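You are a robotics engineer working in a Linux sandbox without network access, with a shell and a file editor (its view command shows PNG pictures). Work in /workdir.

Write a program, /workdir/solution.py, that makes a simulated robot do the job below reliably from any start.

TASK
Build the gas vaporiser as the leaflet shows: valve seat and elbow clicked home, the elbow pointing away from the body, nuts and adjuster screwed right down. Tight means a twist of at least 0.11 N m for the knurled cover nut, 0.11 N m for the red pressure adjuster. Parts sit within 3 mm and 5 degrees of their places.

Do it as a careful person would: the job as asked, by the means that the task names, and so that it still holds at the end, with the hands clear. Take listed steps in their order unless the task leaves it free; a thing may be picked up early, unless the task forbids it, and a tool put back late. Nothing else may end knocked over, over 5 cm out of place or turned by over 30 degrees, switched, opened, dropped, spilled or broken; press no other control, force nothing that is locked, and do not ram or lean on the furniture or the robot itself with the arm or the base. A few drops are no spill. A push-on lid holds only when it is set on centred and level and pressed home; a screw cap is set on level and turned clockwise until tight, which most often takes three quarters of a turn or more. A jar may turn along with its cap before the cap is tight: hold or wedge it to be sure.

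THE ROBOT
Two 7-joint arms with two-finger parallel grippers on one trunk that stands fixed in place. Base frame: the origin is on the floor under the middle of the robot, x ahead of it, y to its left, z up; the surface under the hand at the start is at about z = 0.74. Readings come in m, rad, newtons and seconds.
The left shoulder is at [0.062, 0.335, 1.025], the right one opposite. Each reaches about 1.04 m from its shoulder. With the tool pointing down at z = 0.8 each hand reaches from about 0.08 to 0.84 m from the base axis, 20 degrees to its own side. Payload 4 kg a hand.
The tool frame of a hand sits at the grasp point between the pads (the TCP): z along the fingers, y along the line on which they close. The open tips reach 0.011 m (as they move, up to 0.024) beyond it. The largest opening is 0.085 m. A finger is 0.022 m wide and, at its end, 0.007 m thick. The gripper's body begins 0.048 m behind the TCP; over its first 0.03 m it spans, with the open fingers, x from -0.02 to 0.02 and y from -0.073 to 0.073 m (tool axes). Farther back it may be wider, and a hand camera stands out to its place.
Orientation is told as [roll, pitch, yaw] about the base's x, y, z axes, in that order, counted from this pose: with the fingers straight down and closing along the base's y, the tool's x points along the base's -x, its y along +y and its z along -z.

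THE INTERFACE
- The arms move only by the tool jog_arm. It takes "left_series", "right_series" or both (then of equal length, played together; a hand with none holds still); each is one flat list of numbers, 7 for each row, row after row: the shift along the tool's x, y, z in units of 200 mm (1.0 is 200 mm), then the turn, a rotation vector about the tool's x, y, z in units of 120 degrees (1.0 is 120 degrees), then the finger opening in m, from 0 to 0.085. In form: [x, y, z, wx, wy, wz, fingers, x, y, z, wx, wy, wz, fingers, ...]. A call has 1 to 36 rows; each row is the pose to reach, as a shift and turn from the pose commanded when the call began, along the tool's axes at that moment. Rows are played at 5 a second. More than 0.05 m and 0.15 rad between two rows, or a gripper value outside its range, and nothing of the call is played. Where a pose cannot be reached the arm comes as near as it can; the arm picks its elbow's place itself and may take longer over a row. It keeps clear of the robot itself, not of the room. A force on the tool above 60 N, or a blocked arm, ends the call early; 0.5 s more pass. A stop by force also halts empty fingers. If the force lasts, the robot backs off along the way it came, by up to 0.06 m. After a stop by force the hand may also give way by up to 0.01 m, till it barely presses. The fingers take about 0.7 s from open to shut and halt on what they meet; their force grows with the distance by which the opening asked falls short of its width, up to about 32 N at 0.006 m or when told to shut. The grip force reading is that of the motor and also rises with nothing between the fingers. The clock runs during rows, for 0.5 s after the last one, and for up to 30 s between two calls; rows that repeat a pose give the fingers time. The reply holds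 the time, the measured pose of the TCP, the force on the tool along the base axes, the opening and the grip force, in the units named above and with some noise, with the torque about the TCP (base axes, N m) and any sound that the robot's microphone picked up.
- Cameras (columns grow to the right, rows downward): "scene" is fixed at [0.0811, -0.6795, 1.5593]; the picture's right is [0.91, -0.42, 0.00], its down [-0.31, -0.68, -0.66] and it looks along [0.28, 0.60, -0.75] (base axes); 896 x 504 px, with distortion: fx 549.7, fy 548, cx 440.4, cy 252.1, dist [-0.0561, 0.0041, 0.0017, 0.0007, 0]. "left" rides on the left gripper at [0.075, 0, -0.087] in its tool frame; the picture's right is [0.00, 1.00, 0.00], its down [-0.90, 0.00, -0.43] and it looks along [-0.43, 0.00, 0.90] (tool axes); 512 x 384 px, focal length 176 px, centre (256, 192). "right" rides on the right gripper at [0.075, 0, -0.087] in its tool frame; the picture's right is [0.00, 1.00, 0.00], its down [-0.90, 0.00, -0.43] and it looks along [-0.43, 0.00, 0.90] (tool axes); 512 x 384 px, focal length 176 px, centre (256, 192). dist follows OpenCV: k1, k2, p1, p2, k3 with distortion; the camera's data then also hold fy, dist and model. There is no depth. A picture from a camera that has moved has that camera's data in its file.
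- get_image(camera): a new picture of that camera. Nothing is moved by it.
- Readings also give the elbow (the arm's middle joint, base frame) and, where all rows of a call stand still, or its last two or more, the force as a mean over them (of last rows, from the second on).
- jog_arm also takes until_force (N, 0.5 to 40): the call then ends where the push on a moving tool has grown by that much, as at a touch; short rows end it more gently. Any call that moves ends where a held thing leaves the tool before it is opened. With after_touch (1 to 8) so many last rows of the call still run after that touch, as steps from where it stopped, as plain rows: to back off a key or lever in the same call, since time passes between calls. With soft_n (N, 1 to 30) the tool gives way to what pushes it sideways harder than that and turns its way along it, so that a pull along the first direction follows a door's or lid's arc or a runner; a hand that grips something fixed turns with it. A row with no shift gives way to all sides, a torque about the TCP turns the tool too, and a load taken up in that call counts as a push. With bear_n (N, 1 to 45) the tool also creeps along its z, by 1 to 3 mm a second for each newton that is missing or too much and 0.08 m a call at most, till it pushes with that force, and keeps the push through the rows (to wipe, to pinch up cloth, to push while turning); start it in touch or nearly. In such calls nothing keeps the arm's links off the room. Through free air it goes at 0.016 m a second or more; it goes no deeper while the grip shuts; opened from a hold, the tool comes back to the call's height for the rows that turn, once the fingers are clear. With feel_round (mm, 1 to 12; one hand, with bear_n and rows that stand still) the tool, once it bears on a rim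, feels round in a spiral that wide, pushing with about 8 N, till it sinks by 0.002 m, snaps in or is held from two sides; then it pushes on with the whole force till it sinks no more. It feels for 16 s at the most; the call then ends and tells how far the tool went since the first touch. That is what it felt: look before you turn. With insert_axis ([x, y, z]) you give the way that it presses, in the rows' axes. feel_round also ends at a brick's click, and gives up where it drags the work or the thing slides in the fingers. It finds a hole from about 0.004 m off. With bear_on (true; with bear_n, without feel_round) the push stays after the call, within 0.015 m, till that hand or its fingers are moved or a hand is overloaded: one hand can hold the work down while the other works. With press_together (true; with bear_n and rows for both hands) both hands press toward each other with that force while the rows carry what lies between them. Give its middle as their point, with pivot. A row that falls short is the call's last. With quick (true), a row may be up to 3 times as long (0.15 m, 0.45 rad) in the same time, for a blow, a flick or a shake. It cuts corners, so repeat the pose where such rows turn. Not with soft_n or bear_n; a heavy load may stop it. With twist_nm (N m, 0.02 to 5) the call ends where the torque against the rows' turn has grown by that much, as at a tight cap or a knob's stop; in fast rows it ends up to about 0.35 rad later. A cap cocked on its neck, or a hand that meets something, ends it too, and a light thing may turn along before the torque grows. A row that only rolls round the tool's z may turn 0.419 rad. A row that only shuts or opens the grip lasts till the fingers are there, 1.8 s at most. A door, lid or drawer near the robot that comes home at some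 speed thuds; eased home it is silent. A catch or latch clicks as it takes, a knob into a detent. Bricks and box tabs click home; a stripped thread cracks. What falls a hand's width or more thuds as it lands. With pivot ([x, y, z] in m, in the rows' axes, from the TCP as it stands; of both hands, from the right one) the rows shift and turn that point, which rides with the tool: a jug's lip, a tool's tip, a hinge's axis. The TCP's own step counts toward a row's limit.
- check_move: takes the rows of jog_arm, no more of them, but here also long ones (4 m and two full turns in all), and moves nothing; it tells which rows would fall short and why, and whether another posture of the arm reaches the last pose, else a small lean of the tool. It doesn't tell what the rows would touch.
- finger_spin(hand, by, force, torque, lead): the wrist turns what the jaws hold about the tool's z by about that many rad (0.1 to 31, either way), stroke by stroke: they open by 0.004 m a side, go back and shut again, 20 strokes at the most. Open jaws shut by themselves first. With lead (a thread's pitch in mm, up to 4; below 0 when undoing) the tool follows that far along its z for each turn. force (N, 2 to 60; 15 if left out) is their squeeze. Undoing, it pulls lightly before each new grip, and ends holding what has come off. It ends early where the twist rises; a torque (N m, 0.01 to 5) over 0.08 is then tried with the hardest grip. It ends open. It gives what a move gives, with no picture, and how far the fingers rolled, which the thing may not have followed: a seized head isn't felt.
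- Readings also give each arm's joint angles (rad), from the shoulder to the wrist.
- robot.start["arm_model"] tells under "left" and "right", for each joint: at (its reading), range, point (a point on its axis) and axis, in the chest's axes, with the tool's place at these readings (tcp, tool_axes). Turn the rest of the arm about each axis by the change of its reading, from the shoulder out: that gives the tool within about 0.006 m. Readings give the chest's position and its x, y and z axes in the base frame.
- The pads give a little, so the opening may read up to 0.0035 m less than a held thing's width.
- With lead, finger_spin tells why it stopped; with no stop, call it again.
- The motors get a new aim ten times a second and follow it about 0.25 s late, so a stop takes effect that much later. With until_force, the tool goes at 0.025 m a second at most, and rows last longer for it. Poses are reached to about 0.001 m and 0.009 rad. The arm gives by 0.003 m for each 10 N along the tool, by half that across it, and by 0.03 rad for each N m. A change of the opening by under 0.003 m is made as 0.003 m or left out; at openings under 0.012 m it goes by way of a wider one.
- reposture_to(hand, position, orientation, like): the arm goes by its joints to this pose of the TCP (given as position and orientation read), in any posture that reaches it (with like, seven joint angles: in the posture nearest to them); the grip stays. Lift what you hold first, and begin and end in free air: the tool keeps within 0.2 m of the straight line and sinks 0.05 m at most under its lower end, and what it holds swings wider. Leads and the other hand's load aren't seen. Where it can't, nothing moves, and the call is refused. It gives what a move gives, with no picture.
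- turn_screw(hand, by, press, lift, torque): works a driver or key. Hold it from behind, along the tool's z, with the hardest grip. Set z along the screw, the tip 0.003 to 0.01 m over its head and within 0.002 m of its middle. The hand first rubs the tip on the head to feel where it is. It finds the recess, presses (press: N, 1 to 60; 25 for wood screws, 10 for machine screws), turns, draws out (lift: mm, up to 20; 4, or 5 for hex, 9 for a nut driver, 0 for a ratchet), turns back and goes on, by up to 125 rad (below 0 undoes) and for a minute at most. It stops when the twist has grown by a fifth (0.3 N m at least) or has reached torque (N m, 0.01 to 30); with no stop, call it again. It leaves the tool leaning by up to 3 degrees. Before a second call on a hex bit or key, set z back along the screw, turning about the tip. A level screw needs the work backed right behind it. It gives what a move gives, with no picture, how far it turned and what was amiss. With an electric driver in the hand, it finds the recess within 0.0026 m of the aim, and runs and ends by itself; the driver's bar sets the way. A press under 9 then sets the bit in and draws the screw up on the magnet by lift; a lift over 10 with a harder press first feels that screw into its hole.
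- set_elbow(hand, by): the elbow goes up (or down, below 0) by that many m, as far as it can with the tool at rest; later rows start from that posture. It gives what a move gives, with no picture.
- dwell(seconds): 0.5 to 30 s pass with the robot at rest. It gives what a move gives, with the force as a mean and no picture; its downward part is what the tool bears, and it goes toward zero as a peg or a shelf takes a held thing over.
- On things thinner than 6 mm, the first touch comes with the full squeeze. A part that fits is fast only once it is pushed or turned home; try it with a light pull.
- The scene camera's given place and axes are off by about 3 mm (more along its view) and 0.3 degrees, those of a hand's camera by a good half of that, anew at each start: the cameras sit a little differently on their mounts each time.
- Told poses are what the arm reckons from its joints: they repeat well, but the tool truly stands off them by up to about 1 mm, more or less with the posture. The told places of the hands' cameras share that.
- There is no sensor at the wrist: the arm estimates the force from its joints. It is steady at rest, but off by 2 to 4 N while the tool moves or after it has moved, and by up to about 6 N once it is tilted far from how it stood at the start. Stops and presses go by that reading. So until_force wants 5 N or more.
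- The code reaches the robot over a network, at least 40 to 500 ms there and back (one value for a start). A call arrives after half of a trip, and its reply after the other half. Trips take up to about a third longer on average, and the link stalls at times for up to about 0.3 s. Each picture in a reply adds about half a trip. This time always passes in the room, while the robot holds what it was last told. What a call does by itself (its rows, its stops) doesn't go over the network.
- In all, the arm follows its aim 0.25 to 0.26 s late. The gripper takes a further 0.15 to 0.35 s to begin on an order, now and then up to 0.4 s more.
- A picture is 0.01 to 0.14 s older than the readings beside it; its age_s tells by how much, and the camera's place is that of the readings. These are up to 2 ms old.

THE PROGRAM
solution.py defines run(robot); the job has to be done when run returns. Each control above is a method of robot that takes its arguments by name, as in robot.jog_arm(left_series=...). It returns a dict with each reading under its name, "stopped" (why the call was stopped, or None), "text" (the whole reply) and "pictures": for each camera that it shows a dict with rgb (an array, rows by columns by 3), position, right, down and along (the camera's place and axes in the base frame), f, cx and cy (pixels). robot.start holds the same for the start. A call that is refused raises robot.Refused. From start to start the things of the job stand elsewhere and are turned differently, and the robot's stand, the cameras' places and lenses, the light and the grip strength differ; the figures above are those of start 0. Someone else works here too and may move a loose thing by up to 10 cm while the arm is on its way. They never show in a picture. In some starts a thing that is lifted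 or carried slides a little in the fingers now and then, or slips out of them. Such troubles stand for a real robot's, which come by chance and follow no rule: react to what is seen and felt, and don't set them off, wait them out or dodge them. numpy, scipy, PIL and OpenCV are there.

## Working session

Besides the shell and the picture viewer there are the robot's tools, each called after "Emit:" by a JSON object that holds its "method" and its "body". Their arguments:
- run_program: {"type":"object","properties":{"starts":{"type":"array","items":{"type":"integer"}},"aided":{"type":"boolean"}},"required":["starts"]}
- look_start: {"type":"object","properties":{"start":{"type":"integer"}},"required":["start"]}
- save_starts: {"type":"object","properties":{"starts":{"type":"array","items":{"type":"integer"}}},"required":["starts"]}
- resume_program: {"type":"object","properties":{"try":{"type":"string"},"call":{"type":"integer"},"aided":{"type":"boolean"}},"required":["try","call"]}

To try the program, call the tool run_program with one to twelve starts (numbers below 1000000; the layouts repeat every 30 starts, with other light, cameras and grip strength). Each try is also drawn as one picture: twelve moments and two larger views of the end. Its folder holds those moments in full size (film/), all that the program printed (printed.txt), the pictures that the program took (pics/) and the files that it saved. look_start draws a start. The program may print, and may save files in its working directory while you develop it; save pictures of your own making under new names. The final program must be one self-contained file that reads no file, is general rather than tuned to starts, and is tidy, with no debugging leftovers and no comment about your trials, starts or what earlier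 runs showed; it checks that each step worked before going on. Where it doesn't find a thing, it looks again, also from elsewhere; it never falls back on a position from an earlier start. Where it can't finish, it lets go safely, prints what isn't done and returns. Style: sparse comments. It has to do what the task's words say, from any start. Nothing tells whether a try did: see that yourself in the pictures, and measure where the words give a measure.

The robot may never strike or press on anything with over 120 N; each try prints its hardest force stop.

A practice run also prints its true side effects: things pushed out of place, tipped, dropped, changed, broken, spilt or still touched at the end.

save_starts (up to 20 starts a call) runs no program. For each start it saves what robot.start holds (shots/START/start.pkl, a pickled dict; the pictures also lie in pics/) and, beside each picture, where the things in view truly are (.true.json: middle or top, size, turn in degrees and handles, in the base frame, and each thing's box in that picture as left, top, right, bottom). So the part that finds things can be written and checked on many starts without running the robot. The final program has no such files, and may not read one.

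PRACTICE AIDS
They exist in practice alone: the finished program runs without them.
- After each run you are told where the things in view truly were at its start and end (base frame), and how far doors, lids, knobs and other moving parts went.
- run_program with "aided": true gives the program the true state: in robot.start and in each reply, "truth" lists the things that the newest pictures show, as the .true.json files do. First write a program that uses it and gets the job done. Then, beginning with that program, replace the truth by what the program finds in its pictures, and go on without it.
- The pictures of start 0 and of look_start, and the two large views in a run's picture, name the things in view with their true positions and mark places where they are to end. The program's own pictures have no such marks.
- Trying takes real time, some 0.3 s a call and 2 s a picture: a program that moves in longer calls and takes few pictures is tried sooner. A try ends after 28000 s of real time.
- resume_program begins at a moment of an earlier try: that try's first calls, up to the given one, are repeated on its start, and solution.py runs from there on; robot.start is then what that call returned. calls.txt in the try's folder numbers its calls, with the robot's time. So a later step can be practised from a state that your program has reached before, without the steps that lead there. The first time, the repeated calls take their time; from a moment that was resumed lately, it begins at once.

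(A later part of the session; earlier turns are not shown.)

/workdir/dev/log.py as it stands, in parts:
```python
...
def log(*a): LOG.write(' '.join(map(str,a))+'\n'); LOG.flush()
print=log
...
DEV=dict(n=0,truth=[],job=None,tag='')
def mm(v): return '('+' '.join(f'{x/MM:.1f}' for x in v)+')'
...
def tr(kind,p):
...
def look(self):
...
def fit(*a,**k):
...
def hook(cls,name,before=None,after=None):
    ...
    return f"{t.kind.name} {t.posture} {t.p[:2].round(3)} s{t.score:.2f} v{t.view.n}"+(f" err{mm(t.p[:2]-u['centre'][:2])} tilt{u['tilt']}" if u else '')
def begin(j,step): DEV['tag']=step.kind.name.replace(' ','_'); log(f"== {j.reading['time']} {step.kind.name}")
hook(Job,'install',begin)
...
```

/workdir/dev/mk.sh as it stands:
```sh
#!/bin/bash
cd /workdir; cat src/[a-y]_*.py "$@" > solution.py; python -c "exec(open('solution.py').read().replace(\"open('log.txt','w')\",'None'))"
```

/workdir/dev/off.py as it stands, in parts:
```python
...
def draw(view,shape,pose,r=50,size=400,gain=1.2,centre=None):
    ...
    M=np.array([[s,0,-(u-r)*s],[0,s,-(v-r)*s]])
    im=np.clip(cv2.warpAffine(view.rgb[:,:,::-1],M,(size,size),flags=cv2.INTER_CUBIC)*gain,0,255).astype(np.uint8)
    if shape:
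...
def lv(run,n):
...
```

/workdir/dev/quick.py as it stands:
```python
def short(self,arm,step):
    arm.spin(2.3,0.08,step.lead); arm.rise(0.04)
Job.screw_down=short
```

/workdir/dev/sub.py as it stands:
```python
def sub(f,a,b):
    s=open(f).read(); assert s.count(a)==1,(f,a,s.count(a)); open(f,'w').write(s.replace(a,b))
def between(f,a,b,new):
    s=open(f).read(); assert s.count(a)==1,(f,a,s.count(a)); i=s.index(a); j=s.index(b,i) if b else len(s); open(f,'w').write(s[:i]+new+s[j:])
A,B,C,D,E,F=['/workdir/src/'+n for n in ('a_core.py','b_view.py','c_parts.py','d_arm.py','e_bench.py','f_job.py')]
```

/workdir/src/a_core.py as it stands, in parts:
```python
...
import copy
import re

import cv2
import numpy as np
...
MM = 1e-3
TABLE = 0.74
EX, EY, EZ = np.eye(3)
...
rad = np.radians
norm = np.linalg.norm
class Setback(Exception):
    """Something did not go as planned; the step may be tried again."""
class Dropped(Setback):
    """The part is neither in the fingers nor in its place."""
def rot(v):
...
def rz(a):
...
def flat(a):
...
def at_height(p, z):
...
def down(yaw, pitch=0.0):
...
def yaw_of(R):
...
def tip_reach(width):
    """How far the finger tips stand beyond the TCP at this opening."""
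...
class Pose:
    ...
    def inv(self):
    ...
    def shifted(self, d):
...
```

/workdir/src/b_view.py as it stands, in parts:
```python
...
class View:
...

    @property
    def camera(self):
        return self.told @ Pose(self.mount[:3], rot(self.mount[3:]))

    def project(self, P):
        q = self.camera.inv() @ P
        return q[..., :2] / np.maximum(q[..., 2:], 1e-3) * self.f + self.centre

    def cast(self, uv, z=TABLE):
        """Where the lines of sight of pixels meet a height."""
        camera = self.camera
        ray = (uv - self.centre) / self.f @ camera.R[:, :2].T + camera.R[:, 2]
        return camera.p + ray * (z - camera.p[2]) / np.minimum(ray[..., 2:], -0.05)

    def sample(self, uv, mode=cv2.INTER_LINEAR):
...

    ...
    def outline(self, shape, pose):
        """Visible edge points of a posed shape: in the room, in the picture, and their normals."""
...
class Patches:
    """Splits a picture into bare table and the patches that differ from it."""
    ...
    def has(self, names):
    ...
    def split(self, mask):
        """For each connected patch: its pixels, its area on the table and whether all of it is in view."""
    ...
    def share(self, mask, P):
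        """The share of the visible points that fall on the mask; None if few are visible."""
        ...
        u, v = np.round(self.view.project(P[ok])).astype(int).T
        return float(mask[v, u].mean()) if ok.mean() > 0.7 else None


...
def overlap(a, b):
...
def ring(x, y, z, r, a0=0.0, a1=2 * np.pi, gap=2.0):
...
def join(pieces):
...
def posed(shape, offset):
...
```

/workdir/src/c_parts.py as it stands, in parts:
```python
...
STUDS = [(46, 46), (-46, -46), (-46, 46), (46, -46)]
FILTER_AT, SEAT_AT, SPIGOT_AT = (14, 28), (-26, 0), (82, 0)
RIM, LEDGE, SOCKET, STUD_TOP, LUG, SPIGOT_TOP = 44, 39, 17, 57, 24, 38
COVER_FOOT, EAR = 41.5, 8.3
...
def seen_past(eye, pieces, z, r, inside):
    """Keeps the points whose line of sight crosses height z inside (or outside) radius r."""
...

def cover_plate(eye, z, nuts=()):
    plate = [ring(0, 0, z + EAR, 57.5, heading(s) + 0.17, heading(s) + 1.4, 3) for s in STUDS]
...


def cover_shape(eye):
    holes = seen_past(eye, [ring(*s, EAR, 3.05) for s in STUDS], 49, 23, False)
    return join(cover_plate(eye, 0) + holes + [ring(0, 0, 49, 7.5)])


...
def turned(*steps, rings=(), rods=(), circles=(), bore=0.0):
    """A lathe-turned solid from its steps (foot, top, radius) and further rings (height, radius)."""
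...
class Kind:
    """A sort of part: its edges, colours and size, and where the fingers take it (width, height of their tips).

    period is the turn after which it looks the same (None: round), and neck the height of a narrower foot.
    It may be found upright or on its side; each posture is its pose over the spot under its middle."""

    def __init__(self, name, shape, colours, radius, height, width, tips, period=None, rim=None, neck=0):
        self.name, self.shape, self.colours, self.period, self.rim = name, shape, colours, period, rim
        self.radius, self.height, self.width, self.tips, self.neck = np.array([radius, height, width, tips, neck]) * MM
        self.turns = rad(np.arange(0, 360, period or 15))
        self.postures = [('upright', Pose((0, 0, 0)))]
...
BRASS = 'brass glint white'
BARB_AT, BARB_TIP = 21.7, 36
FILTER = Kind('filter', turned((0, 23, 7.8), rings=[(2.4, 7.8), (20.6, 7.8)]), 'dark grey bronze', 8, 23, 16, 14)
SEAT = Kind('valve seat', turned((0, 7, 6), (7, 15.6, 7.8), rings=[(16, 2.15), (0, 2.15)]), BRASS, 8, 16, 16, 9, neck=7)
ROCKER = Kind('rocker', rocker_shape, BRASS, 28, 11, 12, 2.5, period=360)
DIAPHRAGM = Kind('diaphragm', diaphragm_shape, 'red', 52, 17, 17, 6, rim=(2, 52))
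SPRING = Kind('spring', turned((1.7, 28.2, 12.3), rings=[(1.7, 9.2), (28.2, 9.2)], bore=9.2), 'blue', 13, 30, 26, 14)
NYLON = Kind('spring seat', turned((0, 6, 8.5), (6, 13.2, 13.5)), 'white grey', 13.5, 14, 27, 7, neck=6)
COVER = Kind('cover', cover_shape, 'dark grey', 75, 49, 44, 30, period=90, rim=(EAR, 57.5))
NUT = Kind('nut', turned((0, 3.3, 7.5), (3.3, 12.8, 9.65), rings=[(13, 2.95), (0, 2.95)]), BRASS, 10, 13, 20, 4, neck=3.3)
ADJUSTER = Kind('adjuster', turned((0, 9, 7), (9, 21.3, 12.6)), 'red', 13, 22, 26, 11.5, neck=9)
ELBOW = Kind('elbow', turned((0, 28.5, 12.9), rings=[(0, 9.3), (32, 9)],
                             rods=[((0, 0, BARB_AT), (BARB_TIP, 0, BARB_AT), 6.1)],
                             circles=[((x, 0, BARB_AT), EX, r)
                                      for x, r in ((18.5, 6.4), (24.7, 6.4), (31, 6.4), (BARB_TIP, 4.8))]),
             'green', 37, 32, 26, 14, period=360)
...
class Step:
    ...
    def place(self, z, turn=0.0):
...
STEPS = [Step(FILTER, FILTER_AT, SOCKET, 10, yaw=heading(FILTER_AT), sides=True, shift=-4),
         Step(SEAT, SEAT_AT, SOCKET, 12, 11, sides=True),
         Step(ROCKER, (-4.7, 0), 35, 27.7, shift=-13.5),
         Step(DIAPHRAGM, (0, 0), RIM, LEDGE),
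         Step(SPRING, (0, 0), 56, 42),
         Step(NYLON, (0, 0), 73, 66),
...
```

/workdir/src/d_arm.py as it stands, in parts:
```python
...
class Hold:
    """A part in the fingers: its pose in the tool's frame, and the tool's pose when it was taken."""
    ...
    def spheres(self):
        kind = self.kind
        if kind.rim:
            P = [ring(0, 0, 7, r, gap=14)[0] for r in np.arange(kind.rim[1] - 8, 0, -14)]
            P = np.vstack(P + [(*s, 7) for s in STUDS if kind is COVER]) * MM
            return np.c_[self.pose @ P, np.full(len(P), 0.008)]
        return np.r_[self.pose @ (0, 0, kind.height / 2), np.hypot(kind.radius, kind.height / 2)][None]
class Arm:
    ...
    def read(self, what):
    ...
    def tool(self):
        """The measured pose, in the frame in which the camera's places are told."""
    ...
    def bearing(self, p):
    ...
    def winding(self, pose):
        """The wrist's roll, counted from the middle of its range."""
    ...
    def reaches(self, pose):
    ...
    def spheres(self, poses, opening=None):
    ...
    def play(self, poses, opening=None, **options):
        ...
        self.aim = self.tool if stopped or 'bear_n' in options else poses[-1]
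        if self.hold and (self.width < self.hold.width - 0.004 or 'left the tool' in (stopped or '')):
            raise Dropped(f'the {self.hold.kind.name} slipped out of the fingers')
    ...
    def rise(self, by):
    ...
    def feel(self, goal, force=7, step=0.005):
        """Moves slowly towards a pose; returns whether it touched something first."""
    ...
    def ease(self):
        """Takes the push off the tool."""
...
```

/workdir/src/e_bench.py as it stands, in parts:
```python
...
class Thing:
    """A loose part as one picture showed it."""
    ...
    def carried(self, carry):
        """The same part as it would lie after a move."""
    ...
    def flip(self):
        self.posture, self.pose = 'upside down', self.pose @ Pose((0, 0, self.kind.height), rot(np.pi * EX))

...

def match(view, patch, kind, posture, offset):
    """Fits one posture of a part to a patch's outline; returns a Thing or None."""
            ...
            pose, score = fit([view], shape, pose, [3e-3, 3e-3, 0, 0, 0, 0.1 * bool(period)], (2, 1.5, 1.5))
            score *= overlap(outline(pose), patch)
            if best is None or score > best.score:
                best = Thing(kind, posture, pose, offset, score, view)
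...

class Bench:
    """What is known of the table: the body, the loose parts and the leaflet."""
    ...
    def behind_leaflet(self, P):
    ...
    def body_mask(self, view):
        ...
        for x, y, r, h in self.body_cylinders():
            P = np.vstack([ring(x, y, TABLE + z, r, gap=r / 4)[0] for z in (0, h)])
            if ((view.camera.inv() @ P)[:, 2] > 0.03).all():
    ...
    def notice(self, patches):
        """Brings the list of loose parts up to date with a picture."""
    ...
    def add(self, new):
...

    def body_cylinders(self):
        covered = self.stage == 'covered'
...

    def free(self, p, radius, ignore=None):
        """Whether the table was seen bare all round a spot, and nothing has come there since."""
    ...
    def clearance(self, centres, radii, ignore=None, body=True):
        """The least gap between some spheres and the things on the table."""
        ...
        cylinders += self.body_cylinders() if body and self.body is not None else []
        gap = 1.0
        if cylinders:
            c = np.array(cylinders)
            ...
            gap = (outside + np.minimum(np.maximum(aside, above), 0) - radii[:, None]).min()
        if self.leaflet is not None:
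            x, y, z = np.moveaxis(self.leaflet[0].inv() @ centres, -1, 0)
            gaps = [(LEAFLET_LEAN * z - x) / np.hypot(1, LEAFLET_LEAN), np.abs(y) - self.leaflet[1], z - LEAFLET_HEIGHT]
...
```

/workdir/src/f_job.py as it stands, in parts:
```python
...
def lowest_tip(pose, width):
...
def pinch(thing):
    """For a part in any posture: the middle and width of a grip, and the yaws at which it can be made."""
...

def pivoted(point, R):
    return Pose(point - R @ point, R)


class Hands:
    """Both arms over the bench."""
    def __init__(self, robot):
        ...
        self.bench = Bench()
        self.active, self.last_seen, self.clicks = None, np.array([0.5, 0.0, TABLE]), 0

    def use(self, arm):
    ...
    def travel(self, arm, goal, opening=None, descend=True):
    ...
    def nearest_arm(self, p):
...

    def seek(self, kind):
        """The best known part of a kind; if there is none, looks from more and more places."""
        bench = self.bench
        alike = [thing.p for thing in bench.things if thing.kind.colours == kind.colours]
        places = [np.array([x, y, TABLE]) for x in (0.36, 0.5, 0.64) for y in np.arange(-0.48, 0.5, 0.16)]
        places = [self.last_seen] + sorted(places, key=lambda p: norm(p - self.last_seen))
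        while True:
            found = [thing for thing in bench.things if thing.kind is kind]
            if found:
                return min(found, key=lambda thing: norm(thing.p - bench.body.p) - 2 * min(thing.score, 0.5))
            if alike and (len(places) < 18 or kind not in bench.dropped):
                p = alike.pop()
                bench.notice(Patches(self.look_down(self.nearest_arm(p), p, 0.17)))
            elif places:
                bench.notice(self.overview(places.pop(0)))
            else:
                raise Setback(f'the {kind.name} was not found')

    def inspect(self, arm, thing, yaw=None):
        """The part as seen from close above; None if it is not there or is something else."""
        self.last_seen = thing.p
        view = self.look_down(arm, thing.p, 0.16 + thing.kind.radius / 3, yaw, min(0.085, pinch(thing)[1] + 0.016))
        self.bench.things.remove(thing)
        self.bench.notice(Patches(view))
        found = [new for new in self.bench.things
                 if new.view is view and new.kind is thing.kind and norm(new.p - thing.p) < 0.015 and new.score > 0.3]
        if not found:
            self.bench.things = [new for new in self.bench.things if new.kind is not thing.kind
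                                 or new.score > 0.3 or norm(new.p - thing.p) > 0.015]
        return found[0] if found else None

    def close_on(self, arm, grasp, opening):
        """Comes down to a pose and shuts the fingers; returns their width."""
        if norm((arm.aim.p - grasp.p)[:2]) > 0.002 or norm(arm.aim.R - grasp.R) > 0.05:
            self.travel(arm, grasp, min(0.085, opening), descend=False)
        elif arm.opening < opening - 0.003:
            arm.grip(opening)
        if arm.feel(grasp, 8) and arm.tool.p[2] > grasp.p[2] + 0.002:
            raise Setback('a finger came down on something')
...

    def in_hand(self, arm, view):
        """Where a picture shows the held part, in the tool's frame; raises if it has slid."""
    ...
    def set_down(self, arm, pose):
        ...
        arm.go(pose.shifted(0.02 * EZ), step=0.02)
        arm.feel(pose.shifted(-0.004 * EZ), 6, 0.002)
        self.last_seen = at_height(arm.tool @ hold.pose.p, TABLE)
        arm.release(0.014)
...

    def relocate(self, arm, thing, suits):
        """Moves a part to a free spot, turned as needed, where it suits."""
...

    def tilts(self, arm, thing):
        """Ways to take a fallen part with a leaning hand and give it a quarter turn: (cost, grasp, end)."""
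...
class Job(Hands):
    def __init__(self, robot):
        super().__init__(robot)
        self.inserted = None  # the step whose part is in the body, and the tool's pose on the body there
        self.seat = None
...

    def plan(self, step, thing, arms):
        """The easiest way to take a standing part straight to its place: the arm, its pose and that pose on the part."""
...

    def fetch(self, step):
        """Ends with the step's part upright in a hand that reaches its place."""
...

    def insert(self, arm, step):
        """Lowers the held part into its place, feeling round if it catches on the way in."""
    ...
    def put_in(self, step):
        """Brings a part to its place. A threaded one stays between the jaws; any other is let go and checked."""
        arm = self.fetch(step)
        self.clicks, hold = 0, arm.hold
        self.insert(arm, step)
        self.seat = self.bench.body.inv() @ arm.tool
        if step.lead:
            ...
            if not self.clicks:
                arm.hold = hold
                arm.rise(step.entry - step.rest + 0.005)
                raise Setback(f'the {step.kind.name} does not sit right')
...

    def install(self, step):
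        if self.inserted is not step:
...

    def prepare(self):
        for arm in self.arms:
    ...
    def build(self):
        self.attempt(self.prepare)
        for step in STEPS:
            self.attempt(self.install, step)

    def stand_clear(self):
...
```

View /workdir/v/a.png

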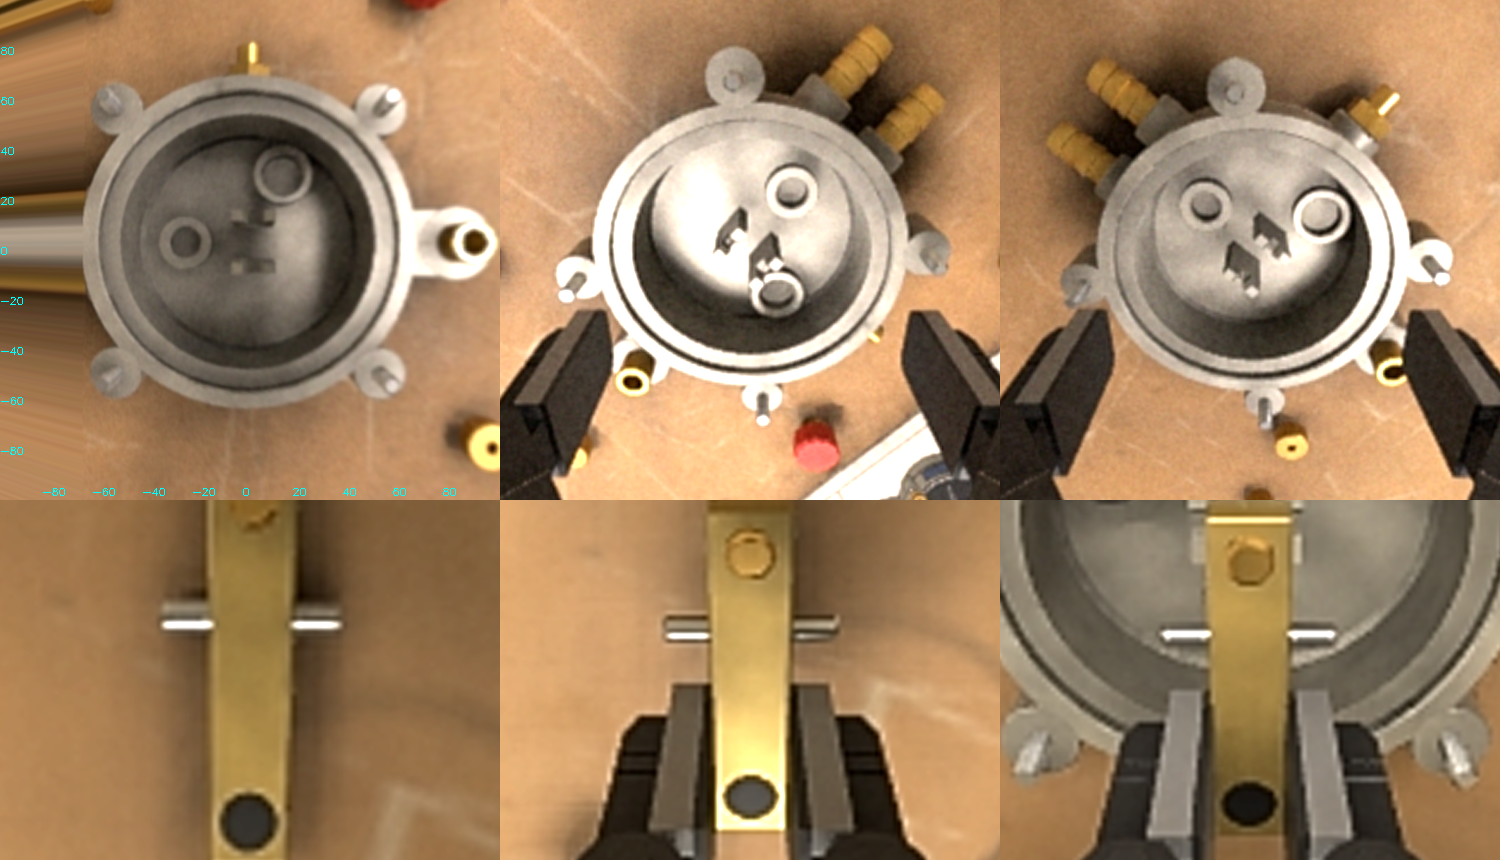

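```bash
cd /workdir && cp -r src /tmp/src_bak2 && cat > /tmp/p.py <<'EOF'
exec(open('/workdir/dev/sub.py').read())
# ---------------- parts
sub(C,"RIM, LEDGE, SOCKET, STUD_TOP, LUG, SPIGOT_TOP = 44, 39, 17, 57, 24, 38","RIM, LEDGE, SOCKET, FLOOR, STUD_TOP, LUG, SPIGOT_TOP = 44, 39, 17, 8, 57, 24, 38")
sub(C,'''def cover_plate(eye''','''def body_bulk(stage):
    """The body as upright cylinders (x, y, radius, height)."""
    bulk = [(x, y, 6, RIM) for x, y, _ in ring(0, 0, 0, 52, gap=8)[0]]
    bulk += [(*s, r, h) for s in STUDS for r, h in ((9.5, RIM), (3, STUD_TOP))]
    bulk += [(x, y, 7.5, 32) for x in (-62, -72, -82) for y in (-14, 14)]
    bulk += [(*SPIGOT_AT, 7.5, SPIGOT_TOP), (*SPIGOT_AT, 14, LUG), (66, 0, 14, LUG), (0, 64, 9, 32), (0, 76, 5, 30)]
    if stage == 'empty':
        posts = [(x, y, 3.5, 36) for x in (-5, 0, 5) for y in (-9.5, 9.5)]
        return bulk + posts + [(0, 0, 50, FLOOR), (*FILTER_AT, 12, SOCKET), (*SEAT_AT, 11, SOCKET)]
    if stage == 'open':
        return bulk + [(0, 0, 52, 42), (0, 0, 8.5, 56)]
    ribs = [(*(r * flat(a)[:2]), 4, h) for a in rad([0, 90, 180, 270]) for r, h in ((27, 68), (35, 62), (43, 56))]
    return bulk + ribs + [(0, 0, 58, 50), (0, 0, 22.5, 91)] + [(*s, 9.5, 50) for s in STUDS]


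def cover_plate(eye''')
between(C,"    period is the turn after which it looks the same","        self.name, self.shape",'''    period is the turn after which it looks the same (None: round). It may be found upright or on its
    side; each posture is the part's pose over the spot on the table under its middle."""

    def __init__(self, name, shape, colours, radius, height, width, tips, period=None, rim=None, necked=False):
''')
sub(C,"        self.radius, self.height, self.width, self.tips, self.neck = np.array([radius, height, width, tips, neck]) * MM\n",
"""        self.radius, self.height, self.width, self.tips = np.array([radius, height, width, tips]) * MM
        self.necked, self.flip = necked, Pose((0, 0, self.height), rot(np.pi * EX))
""")
s=open(C).read(); import re; s=re.sub(r'neck=[\d.]+','necked=True',s); open(C,'w').write(s)
sub(C,"'dark grey bronze', 8","'dark bronze grey', 8")
sub(C,'''SPRING = Kind('spring', turned((1.7, 28.2, 12.3), rings=[(1.7, 9.2), (28.2, 9.2)], bore=9.2), 'blue', 13, 30, 26, 14)''',
'''SPRING = Kind('spring', turned((1.7, 28.2, 12.3), rings=[(1.7, 9.2), (28.2, 9.2)], bore=9.2), 'blue',
              13, 30, 26, 14)''')
sub(C,'''rings=[(16, 2.15), (0, 2.15)]), BRASS, 8, 16, 16, 9, necked=True)''','''rings=[(16, 2.15), (0, 2.15)]), BRASS,
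            8, 16, 16, 9, necked=True)''')
sub(C,'''rings=[(13, 2.95), (0, 2.95)]), BRASS, 10, 13, 20, 4, necked=True)''','''rings=[(13, 2.95), (0, 2.95)]), BRASS,
           10, 13, 20, 4, necked=True)''')
# ---------------- arm
sub(D,"(self.width < self.hold.width - 0.004 or","(self.width < self.hold.width / 2 or")
# ---------------- bench
sub(E,"self.pose @ Pose((0, 0, self.kind.height), rot(np.pi * EX))","self.pose @ self.kind.flip")
sub(E,'''        kind = self.kind
        if kind is COVER:
''','''        kind = self.kind
        if self.posture == 'astray':
            return [(*self.p[:2], kind.radius, self.handle[0][2] - TABLE + kind.height / 2)]
        if kind is COVER:
''')
sub(E,'''    @property
    def cylinders(self):
''','''    @property
    def handle(self):
        """The rod by which the part can be held however it lies: its middle, axis and length."""
        kind, pose = self.kind, self.pose
        if kind is ROCKER:
            return pose @ (-0.0135, 0, 0.005), pose.R[:, 0], 0.022
        foot = kind.tips if kind.rim else 0.0
        return pose @ (0, 0, (foot + kind.height) / 2), pose.R[:, 2], kind.height - foot

    @property
    def cylinders(self):
''')
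sub(E,'''            score *= overlap(outline(pose), patch)
''','''            score *= overlap(outline(pose), patch) * (1 if kind is not ROCKER or shows_pad(view, pose) else 0.3)
''')
sub(E,'''def match(view, patch, kind''','''def shows_pad(view, rocker):
    pad, bar = view.sample(view.project(rocker @ np.array([(-0.0206, 0, 0.01), (-0.01, 0, 0.01)]))).sum(1)
    return pad < 0.7 * bar


def match(view, patch, kind''')
between(E,"    def body_cylinders(self):","    def free(self",'''    def likely_middles(self, pictures, kind, around):
        """Points in the room where several pictures show a part's colour and the body is not."""
        k = np.arange(-0.13, 0.13, 0.004)
        grid = np.stack(np.meshgrid(k + around[0], k + around[1], TABLE + np.arange(0.006, 0.08, 0.004)), -1)
        votes = np.zeros(grid.shape[:-1])
        for patches in pictures:
            colour = patches.has(kind.colours.split()[0]) + 0.5 * patches.has(kind.colours)
            colour = cv2.GaussianBlur(np.float32(colour), (0, 0), 400 * (kind.radius if kind.rim else kind.width / 2))
            u, v = np.moveaxis(patches.view.project(grid), -1, 0)
            votes += np.sqrt(ndimage.map_coordinates(colour, [v, u], order=1))
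        peaks = (votes == ndimage.maximum_filter(votes, 5)) & (votes > 0.4 * len(pictures))
        points = grid[peaks][np.argsort(-votes[peaks])]
        return [p for p in points if self.has_room(kind, p)][:2 if kind.rim or kind is ELBOW else 6]

    def has_room(self, kind, p):
        """Whether a part's middle can be at a point without being in the body, or being another part."""
        others = [thing for thing in self.things if thing.kind is not kind or thing.score > 0.6]
        gap = distance(p[None], self.body_cylinders() + [c for thing in others for c in thing.cylinders]).min()
        return not self.behind_leaflet(p) and (kind.rim or gap > 0.003)

    def find_stray(self, pictures, kind, around, place):
        """The pose of a part that may lie anyhow, on or against other things, or in its own place."""
        views, middle = [patches.view for patches in pictures], np.array([0, 0, kind.height / 2])
        heights = np.linspace(1, -1, 48)[:48 if isinstance(kind.shape, Solid) else 10]
        attitudes = [rot(np.arccos(z) * flat(2.4 * i)) @ rz(turn) for i, z in enumerate(heights)
                     for turn in rad(np.arange(0, kind.period or 1, 30))]
        guesses = [Pose(p - R @ middle, R) for p in self.likely_middles(pictures, kind, around) for R in attitudes]
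        sigma = [0.004 + 0.1 * kind.radius] * 3 + [0.3, 0.3, 0.3 * bool(kind.period)]
        first = (12, 8, 5, 3) if kind.rim else (4, 3, 2)
        rough = sorted((fit(views, kind.shape, pose, sigma, first) for pose in guesses), key=lambda pair: -pair[1])
        best = None
        for pose in [pose for pose, _ in rough[:12]] + [place]:
            pose, score = fit(views, kind.shape, pose, sigma)
            centre = pose @ middle
            inside = [pose @ (0.7 * kind.shape(pose.inv() @ view.camera.p)[0] + 0.3 * middle) for view in views]
            colour = np.mean([patches.share(patches.has(kind.colours), P) or 0 for patches, P in zip(pictures, inside)])
            score *= min(1, colour / 0.6)
            if centre[2] > TABLE + 0.002 and (norm(pose.p - place.p) < 0.006 or self.has_room(kind, centre)) \\
                    and score > (best.score if best else 0.35):
                spot = Pose(at_height(centre, TABLE))
                best = Thing(kind, 'astray', spot, spot.inv() @ pose, score, views[0])
        return best

    def body_cylinders(self):
        local = body_bulk(self.stage)
        for step in self.done:
            if not step.kind.rim:
                along = np.arange(-22, 23, 11) if step.kind is ROCKER else (0,)
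                local += [(step.at[0] + x, step.at[1], step.kind.width / MM / 2, (step.home + step.kind.height) / MM)
                          for x in along]
        local = np.array(local) * MM
        return list(np.c_[(self.body @ (local[:, :3] * (1, 1, 0)))[:, :2], local[:, 2:]])

''')
between(E,"        gap = 1.0\n        if cylinders:","        if self.leaflet is not None:\n            x, y, z","""        gap = (distance(centres, cylinders) - radii[:, None]).min() if cylinders else 1.0
""")
sub(E,'''class Bench:''','''def distance(points, cylinders):
    """From each point to each cylinder (x, y, radius, height) that stands on the table; below 0 inside."""
    c = np.array(cylinders)
    aside = norm(points[..., None, :2] - c[:, :2], axis=-1) - c[:, 2]
    above = points[..., None, 2] - TABLE - c[:, 3]
    return np.hypot(np.maximum(aside, 0), np.maximum(above, 0)) + np.minimum(np.maximum(aside, above), 0)


class Bench:''')
sub(E,"P = np.vstack([ring(x, y, TABLE + z, r, gap=r / 4)[0] for z in (0, h)])","P = np.vstack([ring(x, y, TABLE + z, r + 0.0015, gap=r / 4)[0] for z in (0, h)])")
# ---------------- job
between(F,"    def seek(self, kind):","    def close_on(",'''    def seek(self, kind):
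        """The best known part of a kind; if there is none, looks from more and more places."""
        bench = self.bench
        alike = [thing.p for thing in bench.things if thing.kind.colours == kind.colours]
        places = [np.array([x, y, TABLE]) for x in (0.36, 0.5, 0.64) for y in np.arange(-0.48, 0.5, 0.16)]
        places = [self.last_seen] + sorted(places, key=lambda p: norm(p - self.last_seen))
        while True:
            found = [thing for thing in bench.things if thing.kind is kind]
            if found:
                return min(found, key=lambda thing: norm(thing.p - bench.body.p) - 2 * min(thing.score, 0.5))
            if alike and (len(places) < 18 or kind not in bench.dropped):
                p = alike.pop()
                bench.notice(Patches(self.look_down(self.nearest_arm(p), p, 0.17)))
            elif places:
                bench.notice(self.overview(places.pop(0)))
            else:
                return None

    def inspect(self, arm, thing, yaw=None):
        """The part as seen from close above; None if it is not there or is something else."""
        bench, kind, self.last_seen = self.bench, thing.kind, thing.p
        view = self.look_down(arm, thing.p, 0.16 + kind.radius / 3, yaw, min(0.085, pinch(thing)[1] + 0.016))
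        bench.things.remove(thing)
        bench.notice(Patches(view))
        least = 0.3 if kind not in bench.dropped else 0.7 if kind.rim else 0.42
        there = [new for new in bench.things if new.kind is kind and norm(new.p - thing.p) < 0.015]
        bench.things = [new for new in bench.things if new not in there or new.score > least]
        return next((new for new in there if new.view is view and new.score > least), None)

    def upside_down(self, arm, thing, grasp):
        """Whether a standing part has its narrow foot on top, judged from above and from the side."""
        self.travel(arm, grasp, thing.kind.width + 0.016, descend=False)
        views, sigma = (thing.view, arm.look()), [1e-3, 1e-3, 0, 0, 0, 0]
        upright, flipped = (np.mean([fit([view], shape, thing.pose, sigma, (2, 1.5, 1.5))[1] for view in views])
                            for shape in (thing.kind.shape, posed(thing.kind.shape, thing.kind.flip)))
        return upright < flipped + 0.11

''')
between(F,"    def close_on(self, arm, grasp, opening):","    def in_hand(self",'''    def close_on(self, arm, grasp, opening, slack=0.002):
        """Comes down to a pose and shuts the fingers; returns their width."""
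        self.travel(arm, grasp, min(0.085, opening), descend=False)
        if arm.feel(grasp, 8):
            if arm.tool.p[2] > grasp.p[2] + slack:
                raise Setback('a finger came down on something')
            arm.ease()
        arm.grip(0)
        return arm.width

    def take(self, arm, thing, grasp):
        """Comes down on a part, shuts the fingers on it and lifts it."""
        width = pinch(thing)[1]
        if not -0.003 < self.close_on(arm, grasp, width + 0.016) - width < 0.002:
            raise Setback(f'the fingers missed the {thing.kind.name}')
        self.bench.things.remove(thing)
        arm.hold = Hold(thing, arm.tool, arm.width)
        arm.rise(0.02)
        return arm.hold

''')
sub(F,"        arm.feel(pose.shifted(-0.004 * EZ), 6, 0.002)\n        self.last_seen","        arm.feel(pose.shifted(-0.04 * EZ), 6, 0.002)\n        self.last_seen")
between(F,"    def relocate(self, arm, thing, suits):","    def tilts(self",'''    def free_spots(self, thing):
        """Spots on the table with room for a part, the handiest first."""
        spots = [np.array([x, y, TABLE]) for x in np.arange(0.3, 0.66, 0.025) for y in np.arange(-0.4, 0.4, 0.025)]
        spots.sort(key=lambda p: norm(p - thing.p) + norm(p - (0.48, 0, TABLE)))
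        return (p for p in spots if self.bench.free(p, thing.kind.radius + 0.01, thing))

    def put_aside(self, arm):
        """Sets the held part on a free spot with the hand upright, whichever way it hangs there."""
        hold = arm.hold
        hang = max(tip_reach(hold.width) + 0.003, hold.spheres[:, 2:].sum(1).max())
        for p in self.free_spots(hold.thing):
            for turn in rad([0, 45, -45, 90, -90, 180]):
                pose = Pose(p + hang * EZ, down(yaw_of(arm.aim.R) + turn))
                if self.cost(arm, pose) < 2:
                    return self.set_down(arm, pose)
        return self.set_down(arm, hold.taken)

    def retrieve(self, thing):
        """Gets hold of a part in an awkward place by any grip that has room, and puts it aside."""
        bench, kind, (centre, axis, length) = self.bench, thing.kind, thing.handle
        options = []
        for arm, yaw, lean, shift in product(self.arms, rad(np.arange(0, 360, 15)), rad([0, 14, -14, 28, -28]),
                                             (0, 0.006, -0.006)):
            R = down(yaw, lean)
            along = abs(axis @ R[:, 1])
            width = along * length + np.sqrt(1 - along ** 2) * kind.width
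            grasp = Pose(centre, R) @ Pose((shift, 0, 0.004 - tip_reach(width)))
            grasp = grasp.shifted(max(0, TABLE + 0.002 - lowest_tip(grasp, width)) * EZ)
            if arm.reaches(grasp) and arm.reaches(grasp.shifted(0.06 * EZ)):
                gap = bench.clearance(*arm.spheres([grasp], width + 0.008), thing)
                cost = 400 * max(0, 0.005 - gap) + 60 * abs(shift) + 3 * min(along, 1.1 - along)
                cost += 4 * norm(np.cross(axis, R[:, 2])) if kind.rim else abs(lean)
                cost += sum(norm(old.p - grasp.p) < 0.01 and abs(old.R[:, 1] @ R[:, 1]) > 0.9 for old in self.tried)
                options.append((cost + (arm.winding(grasp) / rad(150)) ** 4, arm, grasp, width))
        if not options:
            raise Setback(f'the {kind.name} is out of reach')
        _, arm, grasp, width = min(options, key=lambda option: option[0])
        self.tried.append(grasp)
        self.use(arm)
        if self.close_on(arm, grasp, width + 0.008, 0.007) < 0.008:
            raise Setback(f'the fingers missed the {kind.name}')
        if arm.feel(arm.aim.shifted(0.012 * EZ), 8, 0.003):
            raise Setback(f'the {kind.name} is caught')
        bench.things = [other for other in bench.things if other is not thing]
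        arm.hold = Hold(thing, arm.tool.shifted(-0.012 * EZ), arm.width)
        self.put_aside(arm)

    def relocate(self, arm, thing, suits):
        """Moves a part to a free spot, turned as needed, where it suits."""
        kind, (centre, width, yaws) = thing.kind, pinch(thing)
        tips = kind.tips if thing.posture == 'upright' else 0.003
        across = np.cross(flat(arm.bearing(centre)), EZ)
        options = []
        for lean, yaw in product(rad([0, 7, -7, 14, -14]), yaws):
            grasp = Pose(centre, rot(lean * across) @ down(yaw)) @ Pose((0, 0, 0.005 - tip_reach(width)))
            grasp = grasp.shifted((TABLE + tips - lowest_tip(grasp, width)) * EZ)
            askew = abs(lean * grasp.R[:, 1] @ np.cross(across, EZ))
            options.append((self.cost(arm, grasp, width + 0.016, thing) + 8 * abs(lean) + 20 * askew, grasp))
        cost, grasp = min(options, key=lambda option: option[0])
        for p in self.free_spots(thing) if cost < np.inf else ():
            for turn in rad([0, 45, -45, 90, -90, 135, -135, 180]):
                carry = Pose(p - thing.p) @ pivoted(thing.p, rz(turn))
                if self.cost(arm, carry @ grasp, width + 0.016, thing) < 3 and suits(thing.carried(carry)):
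                    self.use(arm)
                    return self.set_down(arm, carry @ self.take(arm, thing, grasp).taken)
        return self.retrieve(thing)

''')
sub(F,"        self.active, self.last_seen, self.clicks = None, np.array([0.5, 0.0, TABLE]), 0\n","        self.active, self.last_seen, self.clicks, self.tried = None, np.array([0.5, 0.0, TABLE]), 0, []\n")
sub(A,"import re\n","import re\nfrom itertools import product\n")
between(F,"        self.inserted = None  # the step whose","    def plan(",'''        self.seat = None  # the tool's pose on the body once the present step's part is in
        self.lost = None  # where the present step's part was dropped, till it is found
        self.shaken, self.redone = False, set()

    @property
    def step(self):
        return next(step for step in STEPS if step not in self.bench.done)

''')
between(F,"    def fetch(self, step):","    def insert(self",'''    def recover_stray(self, step, around):
        """Looks from three sides for a part that does not lie plainly on the table, and puts it there."""
        bench, kind, thing = self.bench, step.kind, None
        for _ in range(2):
            arm = self.nearest_arm(around)
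            pictures = [Patches(self.look_down(arm, around + 0.045 * flat(a), 0.19 + kind.radius / 2, opening=0.085))
                        for a in rad([0, 120, 240])]
            bench.body = self.fit_body(pictures[0].view) or bench.body
            thing = bench.find_stray(pictures, kind, around, bench.body @ step.place(step.rest)) or thing
            if thing is None or norm(thing.p - around) < 0.04:
                break
            around = thing.p
        if thing:
            self.lost = thing.p
            bench.things = [other for other in bench.things
                            if other.kind is not kind or norm(other.p - thing.p) > kind.radius + 0.005] + [thing]
            try:
                self.retrieve(thing)
            finally:
                bench.things = [other for other in bench.things if other is not thing]
        return thing

    def account_for(self, step):
        """After a drop, finds the part again, and takes back the steps whose parts it has knocked off."""
        bench, kind = self.bench, step.kind
        if self.lost is not None:
            arm, self.last_seen = self.nearest_arm(self.lost), self.lost
            bench.dropped.add(kind)
            bench.notice(Patches(self.look_down(arm, self.lost, 0.2, opening=0.085)))
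            seen = sum(thing.kind is kind and thing.score > (0.7 if kind.rim else 0.45) for thing in bench.things)
            if seen < sum(other.kind is kind and other not in bench.done for other in STEPS):
                self.recover_stray(step, self.lost)
            self.lost = None
        if self.shaken and bench.done and bench.done[-1].kind in (ROCKER, SPRING, NYLON):
            last = bench.done[-1]
            self.find_body(self.active)
            if not self.sits(self.active, last, last.rest):
                self.lost = bench.body.p
                bench.done.pop()
                raise Setback(f'the {last.kind.name} was knocked out of its place')
        self.shaken = False

    def fetch(self, step):
        """Ends with the step's part upright in a hand that reaches its place."""
        bench, kind = self.bench, step.kind
        for _ in range(10):
            known = self.seek(kind)
            if known is None:
                if not self.recover_stray(step, bench.body.p):
                    raise Setback(f'the {kind.name} was not found')
                continue
            if known.posture == 'upright':
                planned, grasp, _ = self.plan(step, known, self.arms)
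                arm = planned or self.nearest_arm(known.p)
            else:
                planned, grasp, arm = None, None, self.arm_to_turn(known)
            thing = self.inspect(arm, known, grasp and yaw_of(grasp.R))
            if thing is None:
                if kind in bench.dropped:
                    self.recover_stray(step, known.p)
                continue
            _, grasp, grip = self.plan(step, thing, [arm]) if thing.posture == 'upright' else (None, None, None)
            if grasp and kind.necked and kind in bench.dropped and self.upside_down(arm, thing, grasp):
                thing.flip()
            if thing.posture != 'upright':
                self.turn_up(self.arm_to_turn(thing), thing)
            elif grasp:
                hold = self.take(arm, thing, grasp)
                if kind not in (COVER, ELBOW):
                    hold.pose.R = grip.R.T
                hold.pose.p[1] = 0
                hold.pose.p[1] = self.in_hand(arm, arm.look()).p[1]
                return arm
            elif planned or not self.plan(step, thing, self.arms)[0]:
                self.relocate(arm, thing, lambda there: self.plan(step, there, self.arms)[0])
        raise Setback(f'the {kind.name} could not be taken')

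''')
sub(F,'''        arm = self.fetch(step)
        self.clicks, hold = 0, arm.hold
        self.insert(arm, step)
        self.seat =''','''        self.account_for(step)
        arm = self.fetch(step)
        self.clicks, hold = 0, arm.hold
        self.insert(arm, step)
        self.seat =''')
sub(F,"                arm.hold = hold\n","                arm.hold, self.seat = hold, None\n")
between(F,"    def install(self, step):","    def prepare(self):",'''    def install(self):
        step = self.step
        if self.seat is None:
            self.put_in(step)
        if step.lead:
            self.screw_down(self.active, step)
        elif step.clicks:
            self.click_home(self.active, step)
        self.bench.done.append(step)
        self.seat = None

    def recover(self, error):
        """Puts down what is still in the hand and gets clear."""
        arm = self.active
        if isinstance(error, Dropped):
            arm.hold, self.seat, self.lost = None, None, at_height(arm.tool.p, TABLE)
            self.shaken |= norm(self.lost - self.bench.body.p) < 0.08 + self.step.kind.radius
        if arm.hold:
            self.put_aside(arm)
        elif arm.tool.p[2] < TABLE + 0.14:
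            if arm.opening < 0.003 < arm.width:
                arm.grip(arm.width + 0.006)
            arm.rise(0.05)

    def attempt(self, action):
        error = None
        for _ in range(10):
            try:
                if error and self.active:
                    self.recover(error)
                return action()
            except Setback as setback:
                print(f'Trying again: {setback}')
                error = setback
        raise error

''')
sub(F,'''        for step in STEPS:
            self.attempt(self.install, step)
''','''        for _ in range(2 * len(STEPS)):
            self.attempt(self.install)
            if len(self.bench.done) == len(STEPS):
                return
        raise Setback('parts keep coming out of their places')
''')
L='/workdir/dev/log.py'
sub(L,'''def begin(j,step): DEV['tag']=step.kind.name.replace(' ','_'); log(f"== {j.reading['time']} {step.kind.name}")''','''def begin(j): step=j.step; DEV['tag']=step.kind.name.replace(' ','_'); log(f"== {j.reading['time']} {step.kind.name}")
def strayed(b,r,c,pics,kind,around,place):
    DEV['strays']=DEV.get('strays',[])+[dict(views=[p.view.n for p in pics],kind=kind.name,around=around,place=(place.p,place.R),things=[(t.kind.name,t.posture,t.p,t.pose.p,t.pose.R,t.score) for t in b.things])]; pickle.dump(DEV['strays'],open('strays.pkl','wb'))
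    u=tr(kind,r.p if r else around)
    log('  NOTE stray',kind.name,f'v{pics[0].view.n}',r and f"s{r.score:.2f} at{mm(b.body.inv()@(r.pose@(0,0,kind.height/2)))} tilt{np.degrees(np.arccos(r.pose.R[2,2])):.0f}",u and f"truth{mm(b.body.inv()@np.array(u['centre']))} tilt{u['tilt']}")
hook(Bench,'find_stray',None,strayed)
hook(Hands,'retrieve',lambda j,*a:log('  NOTE retrieve'))''')
EOF
python /tmp/p.py && cat > dev/x_drop.py <<'EOF'
# forced drops near the body: one for each kind in DROP
DROP=dict(kinds=None,near=(0.0,0.11))
_insert=Job.insert; rng=np.random.default_rng()
dropped=set()
def insert(j,arm,step):
    if step not in dropped and (step.kind is not NUT or step.at in STUDS[::2]):
        dropped.add(step); b=j.bench
        for _ in range(30):
            r=rng.uniform(*DROP['near'])+0.5*step.kind.radius*bool(step.kind.rim); p=b.body.p+r*flat(rng.uniform(0,6.3))
            goal=Pose(at_height(p,TABLE+0.103),arm.aim.R)
            if arm.reaches(goal) and p[0]>0.36: break
        else: return _insert(j,arm,step)
        j.travel(arm,goal,descend=False); arm.hold,h=None,arm.hold; arm.grip(h.width+0.02); arm.grip(0); arm.hold=h
        u=tr(step.kind,p); log('NOTE forced drop at',mm(b.body.inv()@arm.tool.p))
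        raise Dropped('forced')
    return _insert(j,arm,step)
Job.insert=insert
_attempt=Job.attempt
def attempt(j,action):
    try: _attempt(j,action)
    except Setback as e:
        log('NOTE FAILED',j.step.kind.name,e)
        try: j.recover(e)
        except Setback: pass
        j.seat=j.lost=None; j.bench.done.append(j.step)
Job.attempt=attempt
EOF
sed -i 's/for _ in range(10):\n            try/X/' src/f_job.py; bash dev/mk.sh dev/log.py dev/quick.py dev/x_drop.py && cat > /tmp/a.py <<'EOF'
exec(open('/workdir/dev/off.py').read())
import time
V=[lv('017_start3',n) for n in (58,59,60)]; b=V[0].b; t=time.time()
P=[Patches(v) for v in V]; print(b.likely_middles(P,COVER,np.array([0.49,-0.03,TABLE])))
r=b.find_stray(P,COVER,np.array([0.49,-0.03,TABLE]),b.body@STEPS[6].place(0.0415)); print(time.time()-t,r.score,r.pose@(0,0,0.0245),np.degrees(np.arccos(r.pose.R[2,2])))
EOF
python /tmp/a.py
```

```text
[array([ 0.488, -0.04 ,  0.778]), array([ 0.36 , -0.052,  0.818])]
3.3510544300079346 0.4582340586712099 [ 0.49292837 -0.0412177   0.77394373] 37.29315451029215
```

```bash
cd /workdir && cat > /tmp/a.py <<'EOF'
exec(open('/workdir/dev/off.py').read())
V=[lv('017_start3',n) for n in (58,59,60)]; b=V[0].b
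def make(G): 
    def shape(eye):
        holes = seen_past(eye, [ring(*s, EAR, 3.05) for s in STUDS], 49, 23, False)
        return join(cover_plate(eye, 0) + holes + [ring(0, 0, 49, 7.5),ring(0,0,G['z'],G['r'])])
    return shape
sh=make(dict(z=49,r=21)); best=[]
for a in np.arange(0,6.28,0.2):
  for t in rad(np.arange(0,90,15)):
    R=rot(rad(31)*flat(a))@rz(t); best.append(fit(V,sh,Pose(np.array([0.484,-0.061,0.788])-R@(0,0,0.0245),R),[0.003]*3+[0.1,0.1,0.2],(5,3,2,1.5)))
pose,s=max(best,key=lambda x:x[1]); print(s,pose.p,pose.R[:,2],fit(V,cover_shape,pose,[0.003]*3+[0.1,0.1,0.2])[1])
pickle.dump((pose.p,pose.R),open('/tmp/cov.pkl','wb'))
W=[lv('017_start2',n) for n in (45,46)]
ims=[draw(v,sh,pose,r=r,size=380,gain=2) for v,r in zip(V[:2],(60,120))]+[draw(W[0],sh,Pose((0.65,-0.292,TABLE),rz(rad(29))),r=90,size=380,gain=2),draw(W[1],None,W[1].tool@Pose(*W[1].d['hold'][1:]),r=140,size=380,gain=2)]
cv2.imwrite('/workdir/v/a.png',grid(ims,4))
EOF
python /tmp/a.py
```

```text
0.799761141789599 [ 0.48660066 -0.04916588  0.76763338] [-0.10127872 -0.49202323  0.8646709 ] 0.8810958222386065
```

View /workdir/v/a.png

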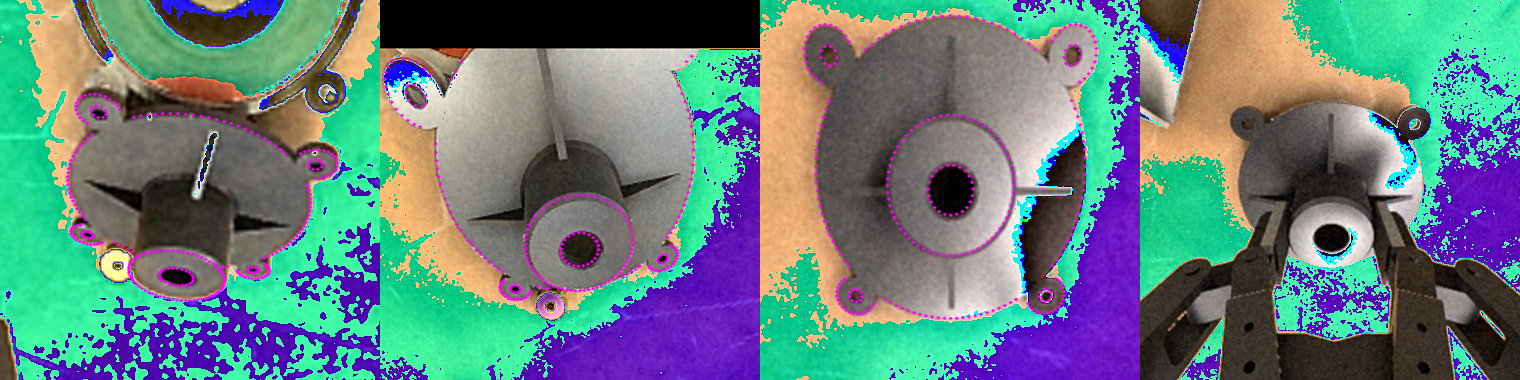

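```bash
cd /workdir && cat > /tmp/p.py <<'EOF'
exec(open('/workdir/dev/sub.py').read())
sub(E,"views, middle = [patches.view for patches in pictures], np.array([0, 0, kind.height / 2])","views = [patches.view for patches in pictures]\n        middle = EZ * (kind.rim[0] * MM if kind.rim else kind.height / 2)")
sub(E,"        first = (12, 8, 5, 3) if kind.rim else (4, 3, 2)\n","        first = (14, 10, 8, 6, 4, 3) if kind.rim else (4, 3, 2)\n")
sub(E,'''        best = None
        for pose in [pose for pose, _ in rough[:12]] + [place]:
''','''        poses, best = [pose for pose, _ in rough[:10]], None
        poses += [fit(views, kind.shape, pose @ Pose((0, 0, 0), rz(turn)), sigma, first)[0] for pose in poses[:3]
                  for turn in rad(np.arange(15, kind.period or 0, 15))]
        for pose in poses + [place]:
''')
sub(C,"holes + [ring(0, 0, 49, 7.5)])","holes + [ring(0, 0, 49, 7.5), ring(0, 0, 49, 21.5, gap=4)])")
sub('/workdir/dev/off.py','flags=cv2.INTER_CUBIC)*gain','flags=cv2.INTER_CUBIC)*float(gain)')
EOF
python /tmp/p.py; cat > /tmp/a.py <<'EOF'
exec(open('/workdir/dev/off.py').read())
import time
for ns in ((58,59,60),(61,62,63),(64,65,66)):
  V=[lv('017_start3',n) for n in ns]; b=V[0].b; t=time.time()
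  P=[Patches(v) for v in V]
  r=b.find_stray(P,COVER,np.array([0.49,-0.03,TABLE]),b.body@STEPS[6].place(0.0415)); print(time.time()-t,r.score,r.pose.p,np.degrees(np.arccos(r.pose.R[2,2])))
EOF
python /tmp/a.py; bash dev/mk.sh dev/log.py dev/quick.py dev/x_drop.py
```

```text
5.458187103271484 0.5086686559338802 [ 0.48699699 -0.048494    0.76851607] 18.468112720825836
6.067952632904053 0.5075637131819971 [ 0.48406701 -0.04800359  0.76788544] 25.051687726638985
5.336823225021362 0.822200095793117 [ 0.48695633 -0.04927599  0.76785723] 30.782578801624805
```

```bash
cd /workdir && cat > /tmp/p.py <<'EOF'
exec(open('/workdir/dev/sub.py').read())
between(E,"    def find_stray(self","    def body_cylinders(self):",'''    def find_stray(self, pictures, kind, around, place):
        """A part that may lie anyhow: on or against other things, or in its own place.

        Many attitudes are fitted at each likely point; then the best fits are jogged and fitted again."""
        views = [patches.view for patches in pictures]
        middle = EZ * (kind.rim[0] * MM if kind.rim else kind.height / 2)
        sigma = np.array([0.004 + 0.1 * kind.radius] * 3 + [0.3, 0.3, 0.4 * bool(kind.period)])

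        def fitted(pose):
            pose, score = fit(views, kind.shape, pose, sigma, (12, 8, 6, 4, 2, 1.5) if kind.rim else (4, 3, 2, 1.5))
            inside = [pose @ (0.7 * kind.shape(pose.inv() @ view.camera.p)[0] + 0.3 * middle) for view in views]
            colour = np.mean([patches.share(patches.has(kind.colours), P) or 0 for patches, P in zip(pictures, inside)])
            centre = pose @ middle
            possible = centre[2] > TABLE + 0.002 and (norm(pose.p - place.p) < 0.006 or self.has_room(kind, centre))
            return score * min(1, colour / 0.6) * possible, pose

        heights = np.linspace(1, -1, 40)[:40 if isinstance(kind.shape, Solid) else 9]
        attitudes = [rot(np.arccos(z) * flat(2.4 * i)) @ rz(turn) for i, z in enumerate(heights)
                     for turn in rad(np.arange(0, kind.period or 1, 45))]
        guesses = [Pose(p - R @ middle, R) for p in self.likely_middles(pictures, kind, around) for R in attitudes]
        fits, random = [fitted(pose) for pose in guesses + [place]], np.random.default_rng(0)
        for _ in range(8):
            fits = sorted(fits, key=lambda pair: -pair[0])[:5]
            for _, pose in fits * 3:
                shift, turn = (0.6 * sigma * random.normal(size=6)).reshape(2, 3)
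                fits.append(fitted(pose @ pivoted(middle, rot(turn)).shifted(shift)))
        score, pose = max(fits, key=lambda pair: pair[0])
        spot = Pose(at_height(pose @ middle, TABLE))
        return Thing(kind, 'astray', spot, spot.inv() @ pose, score, views[0]) if score > 0.35 else None

''')
sub(F,'''def pivoted(point, R):
    return Pose(point - R @ point, R)


''','')
s=open(A).read(); open(A,'w').write(s+'''

def pivoted(point, R):
    return Pose(point - R @ point, R)
''')
sub(B,"return float(mask[v, u].mean()) if ok.mean() > 0.7 else None","return float(mask[v, u].mean()) if ok.sum() > 0.7 * len(P) else None")
EOF
python /tmp/p.py; python /tmp/a.py; bash dev/mk.sh dev/log.py dev/quick.py dev/x_drop.py
```

```text
Traceback (most recent call last):
  File "/tmp/a.py", line 6, in <module>
    r=b.find_stray(P,COVER,np.array([0.49,-0.03,TABLE]),b.body@STEPS[6].place(0.0415)); print(time.time()-t,r.score,r.pose.p,np.degrees(np.arccos(r.pose.R[2,2])))
  File "<string>", line 258, in find_stray
  File "<string>", line 252, in fitted
TypeError: can't multiply sequence by non-int of type 'float'
```

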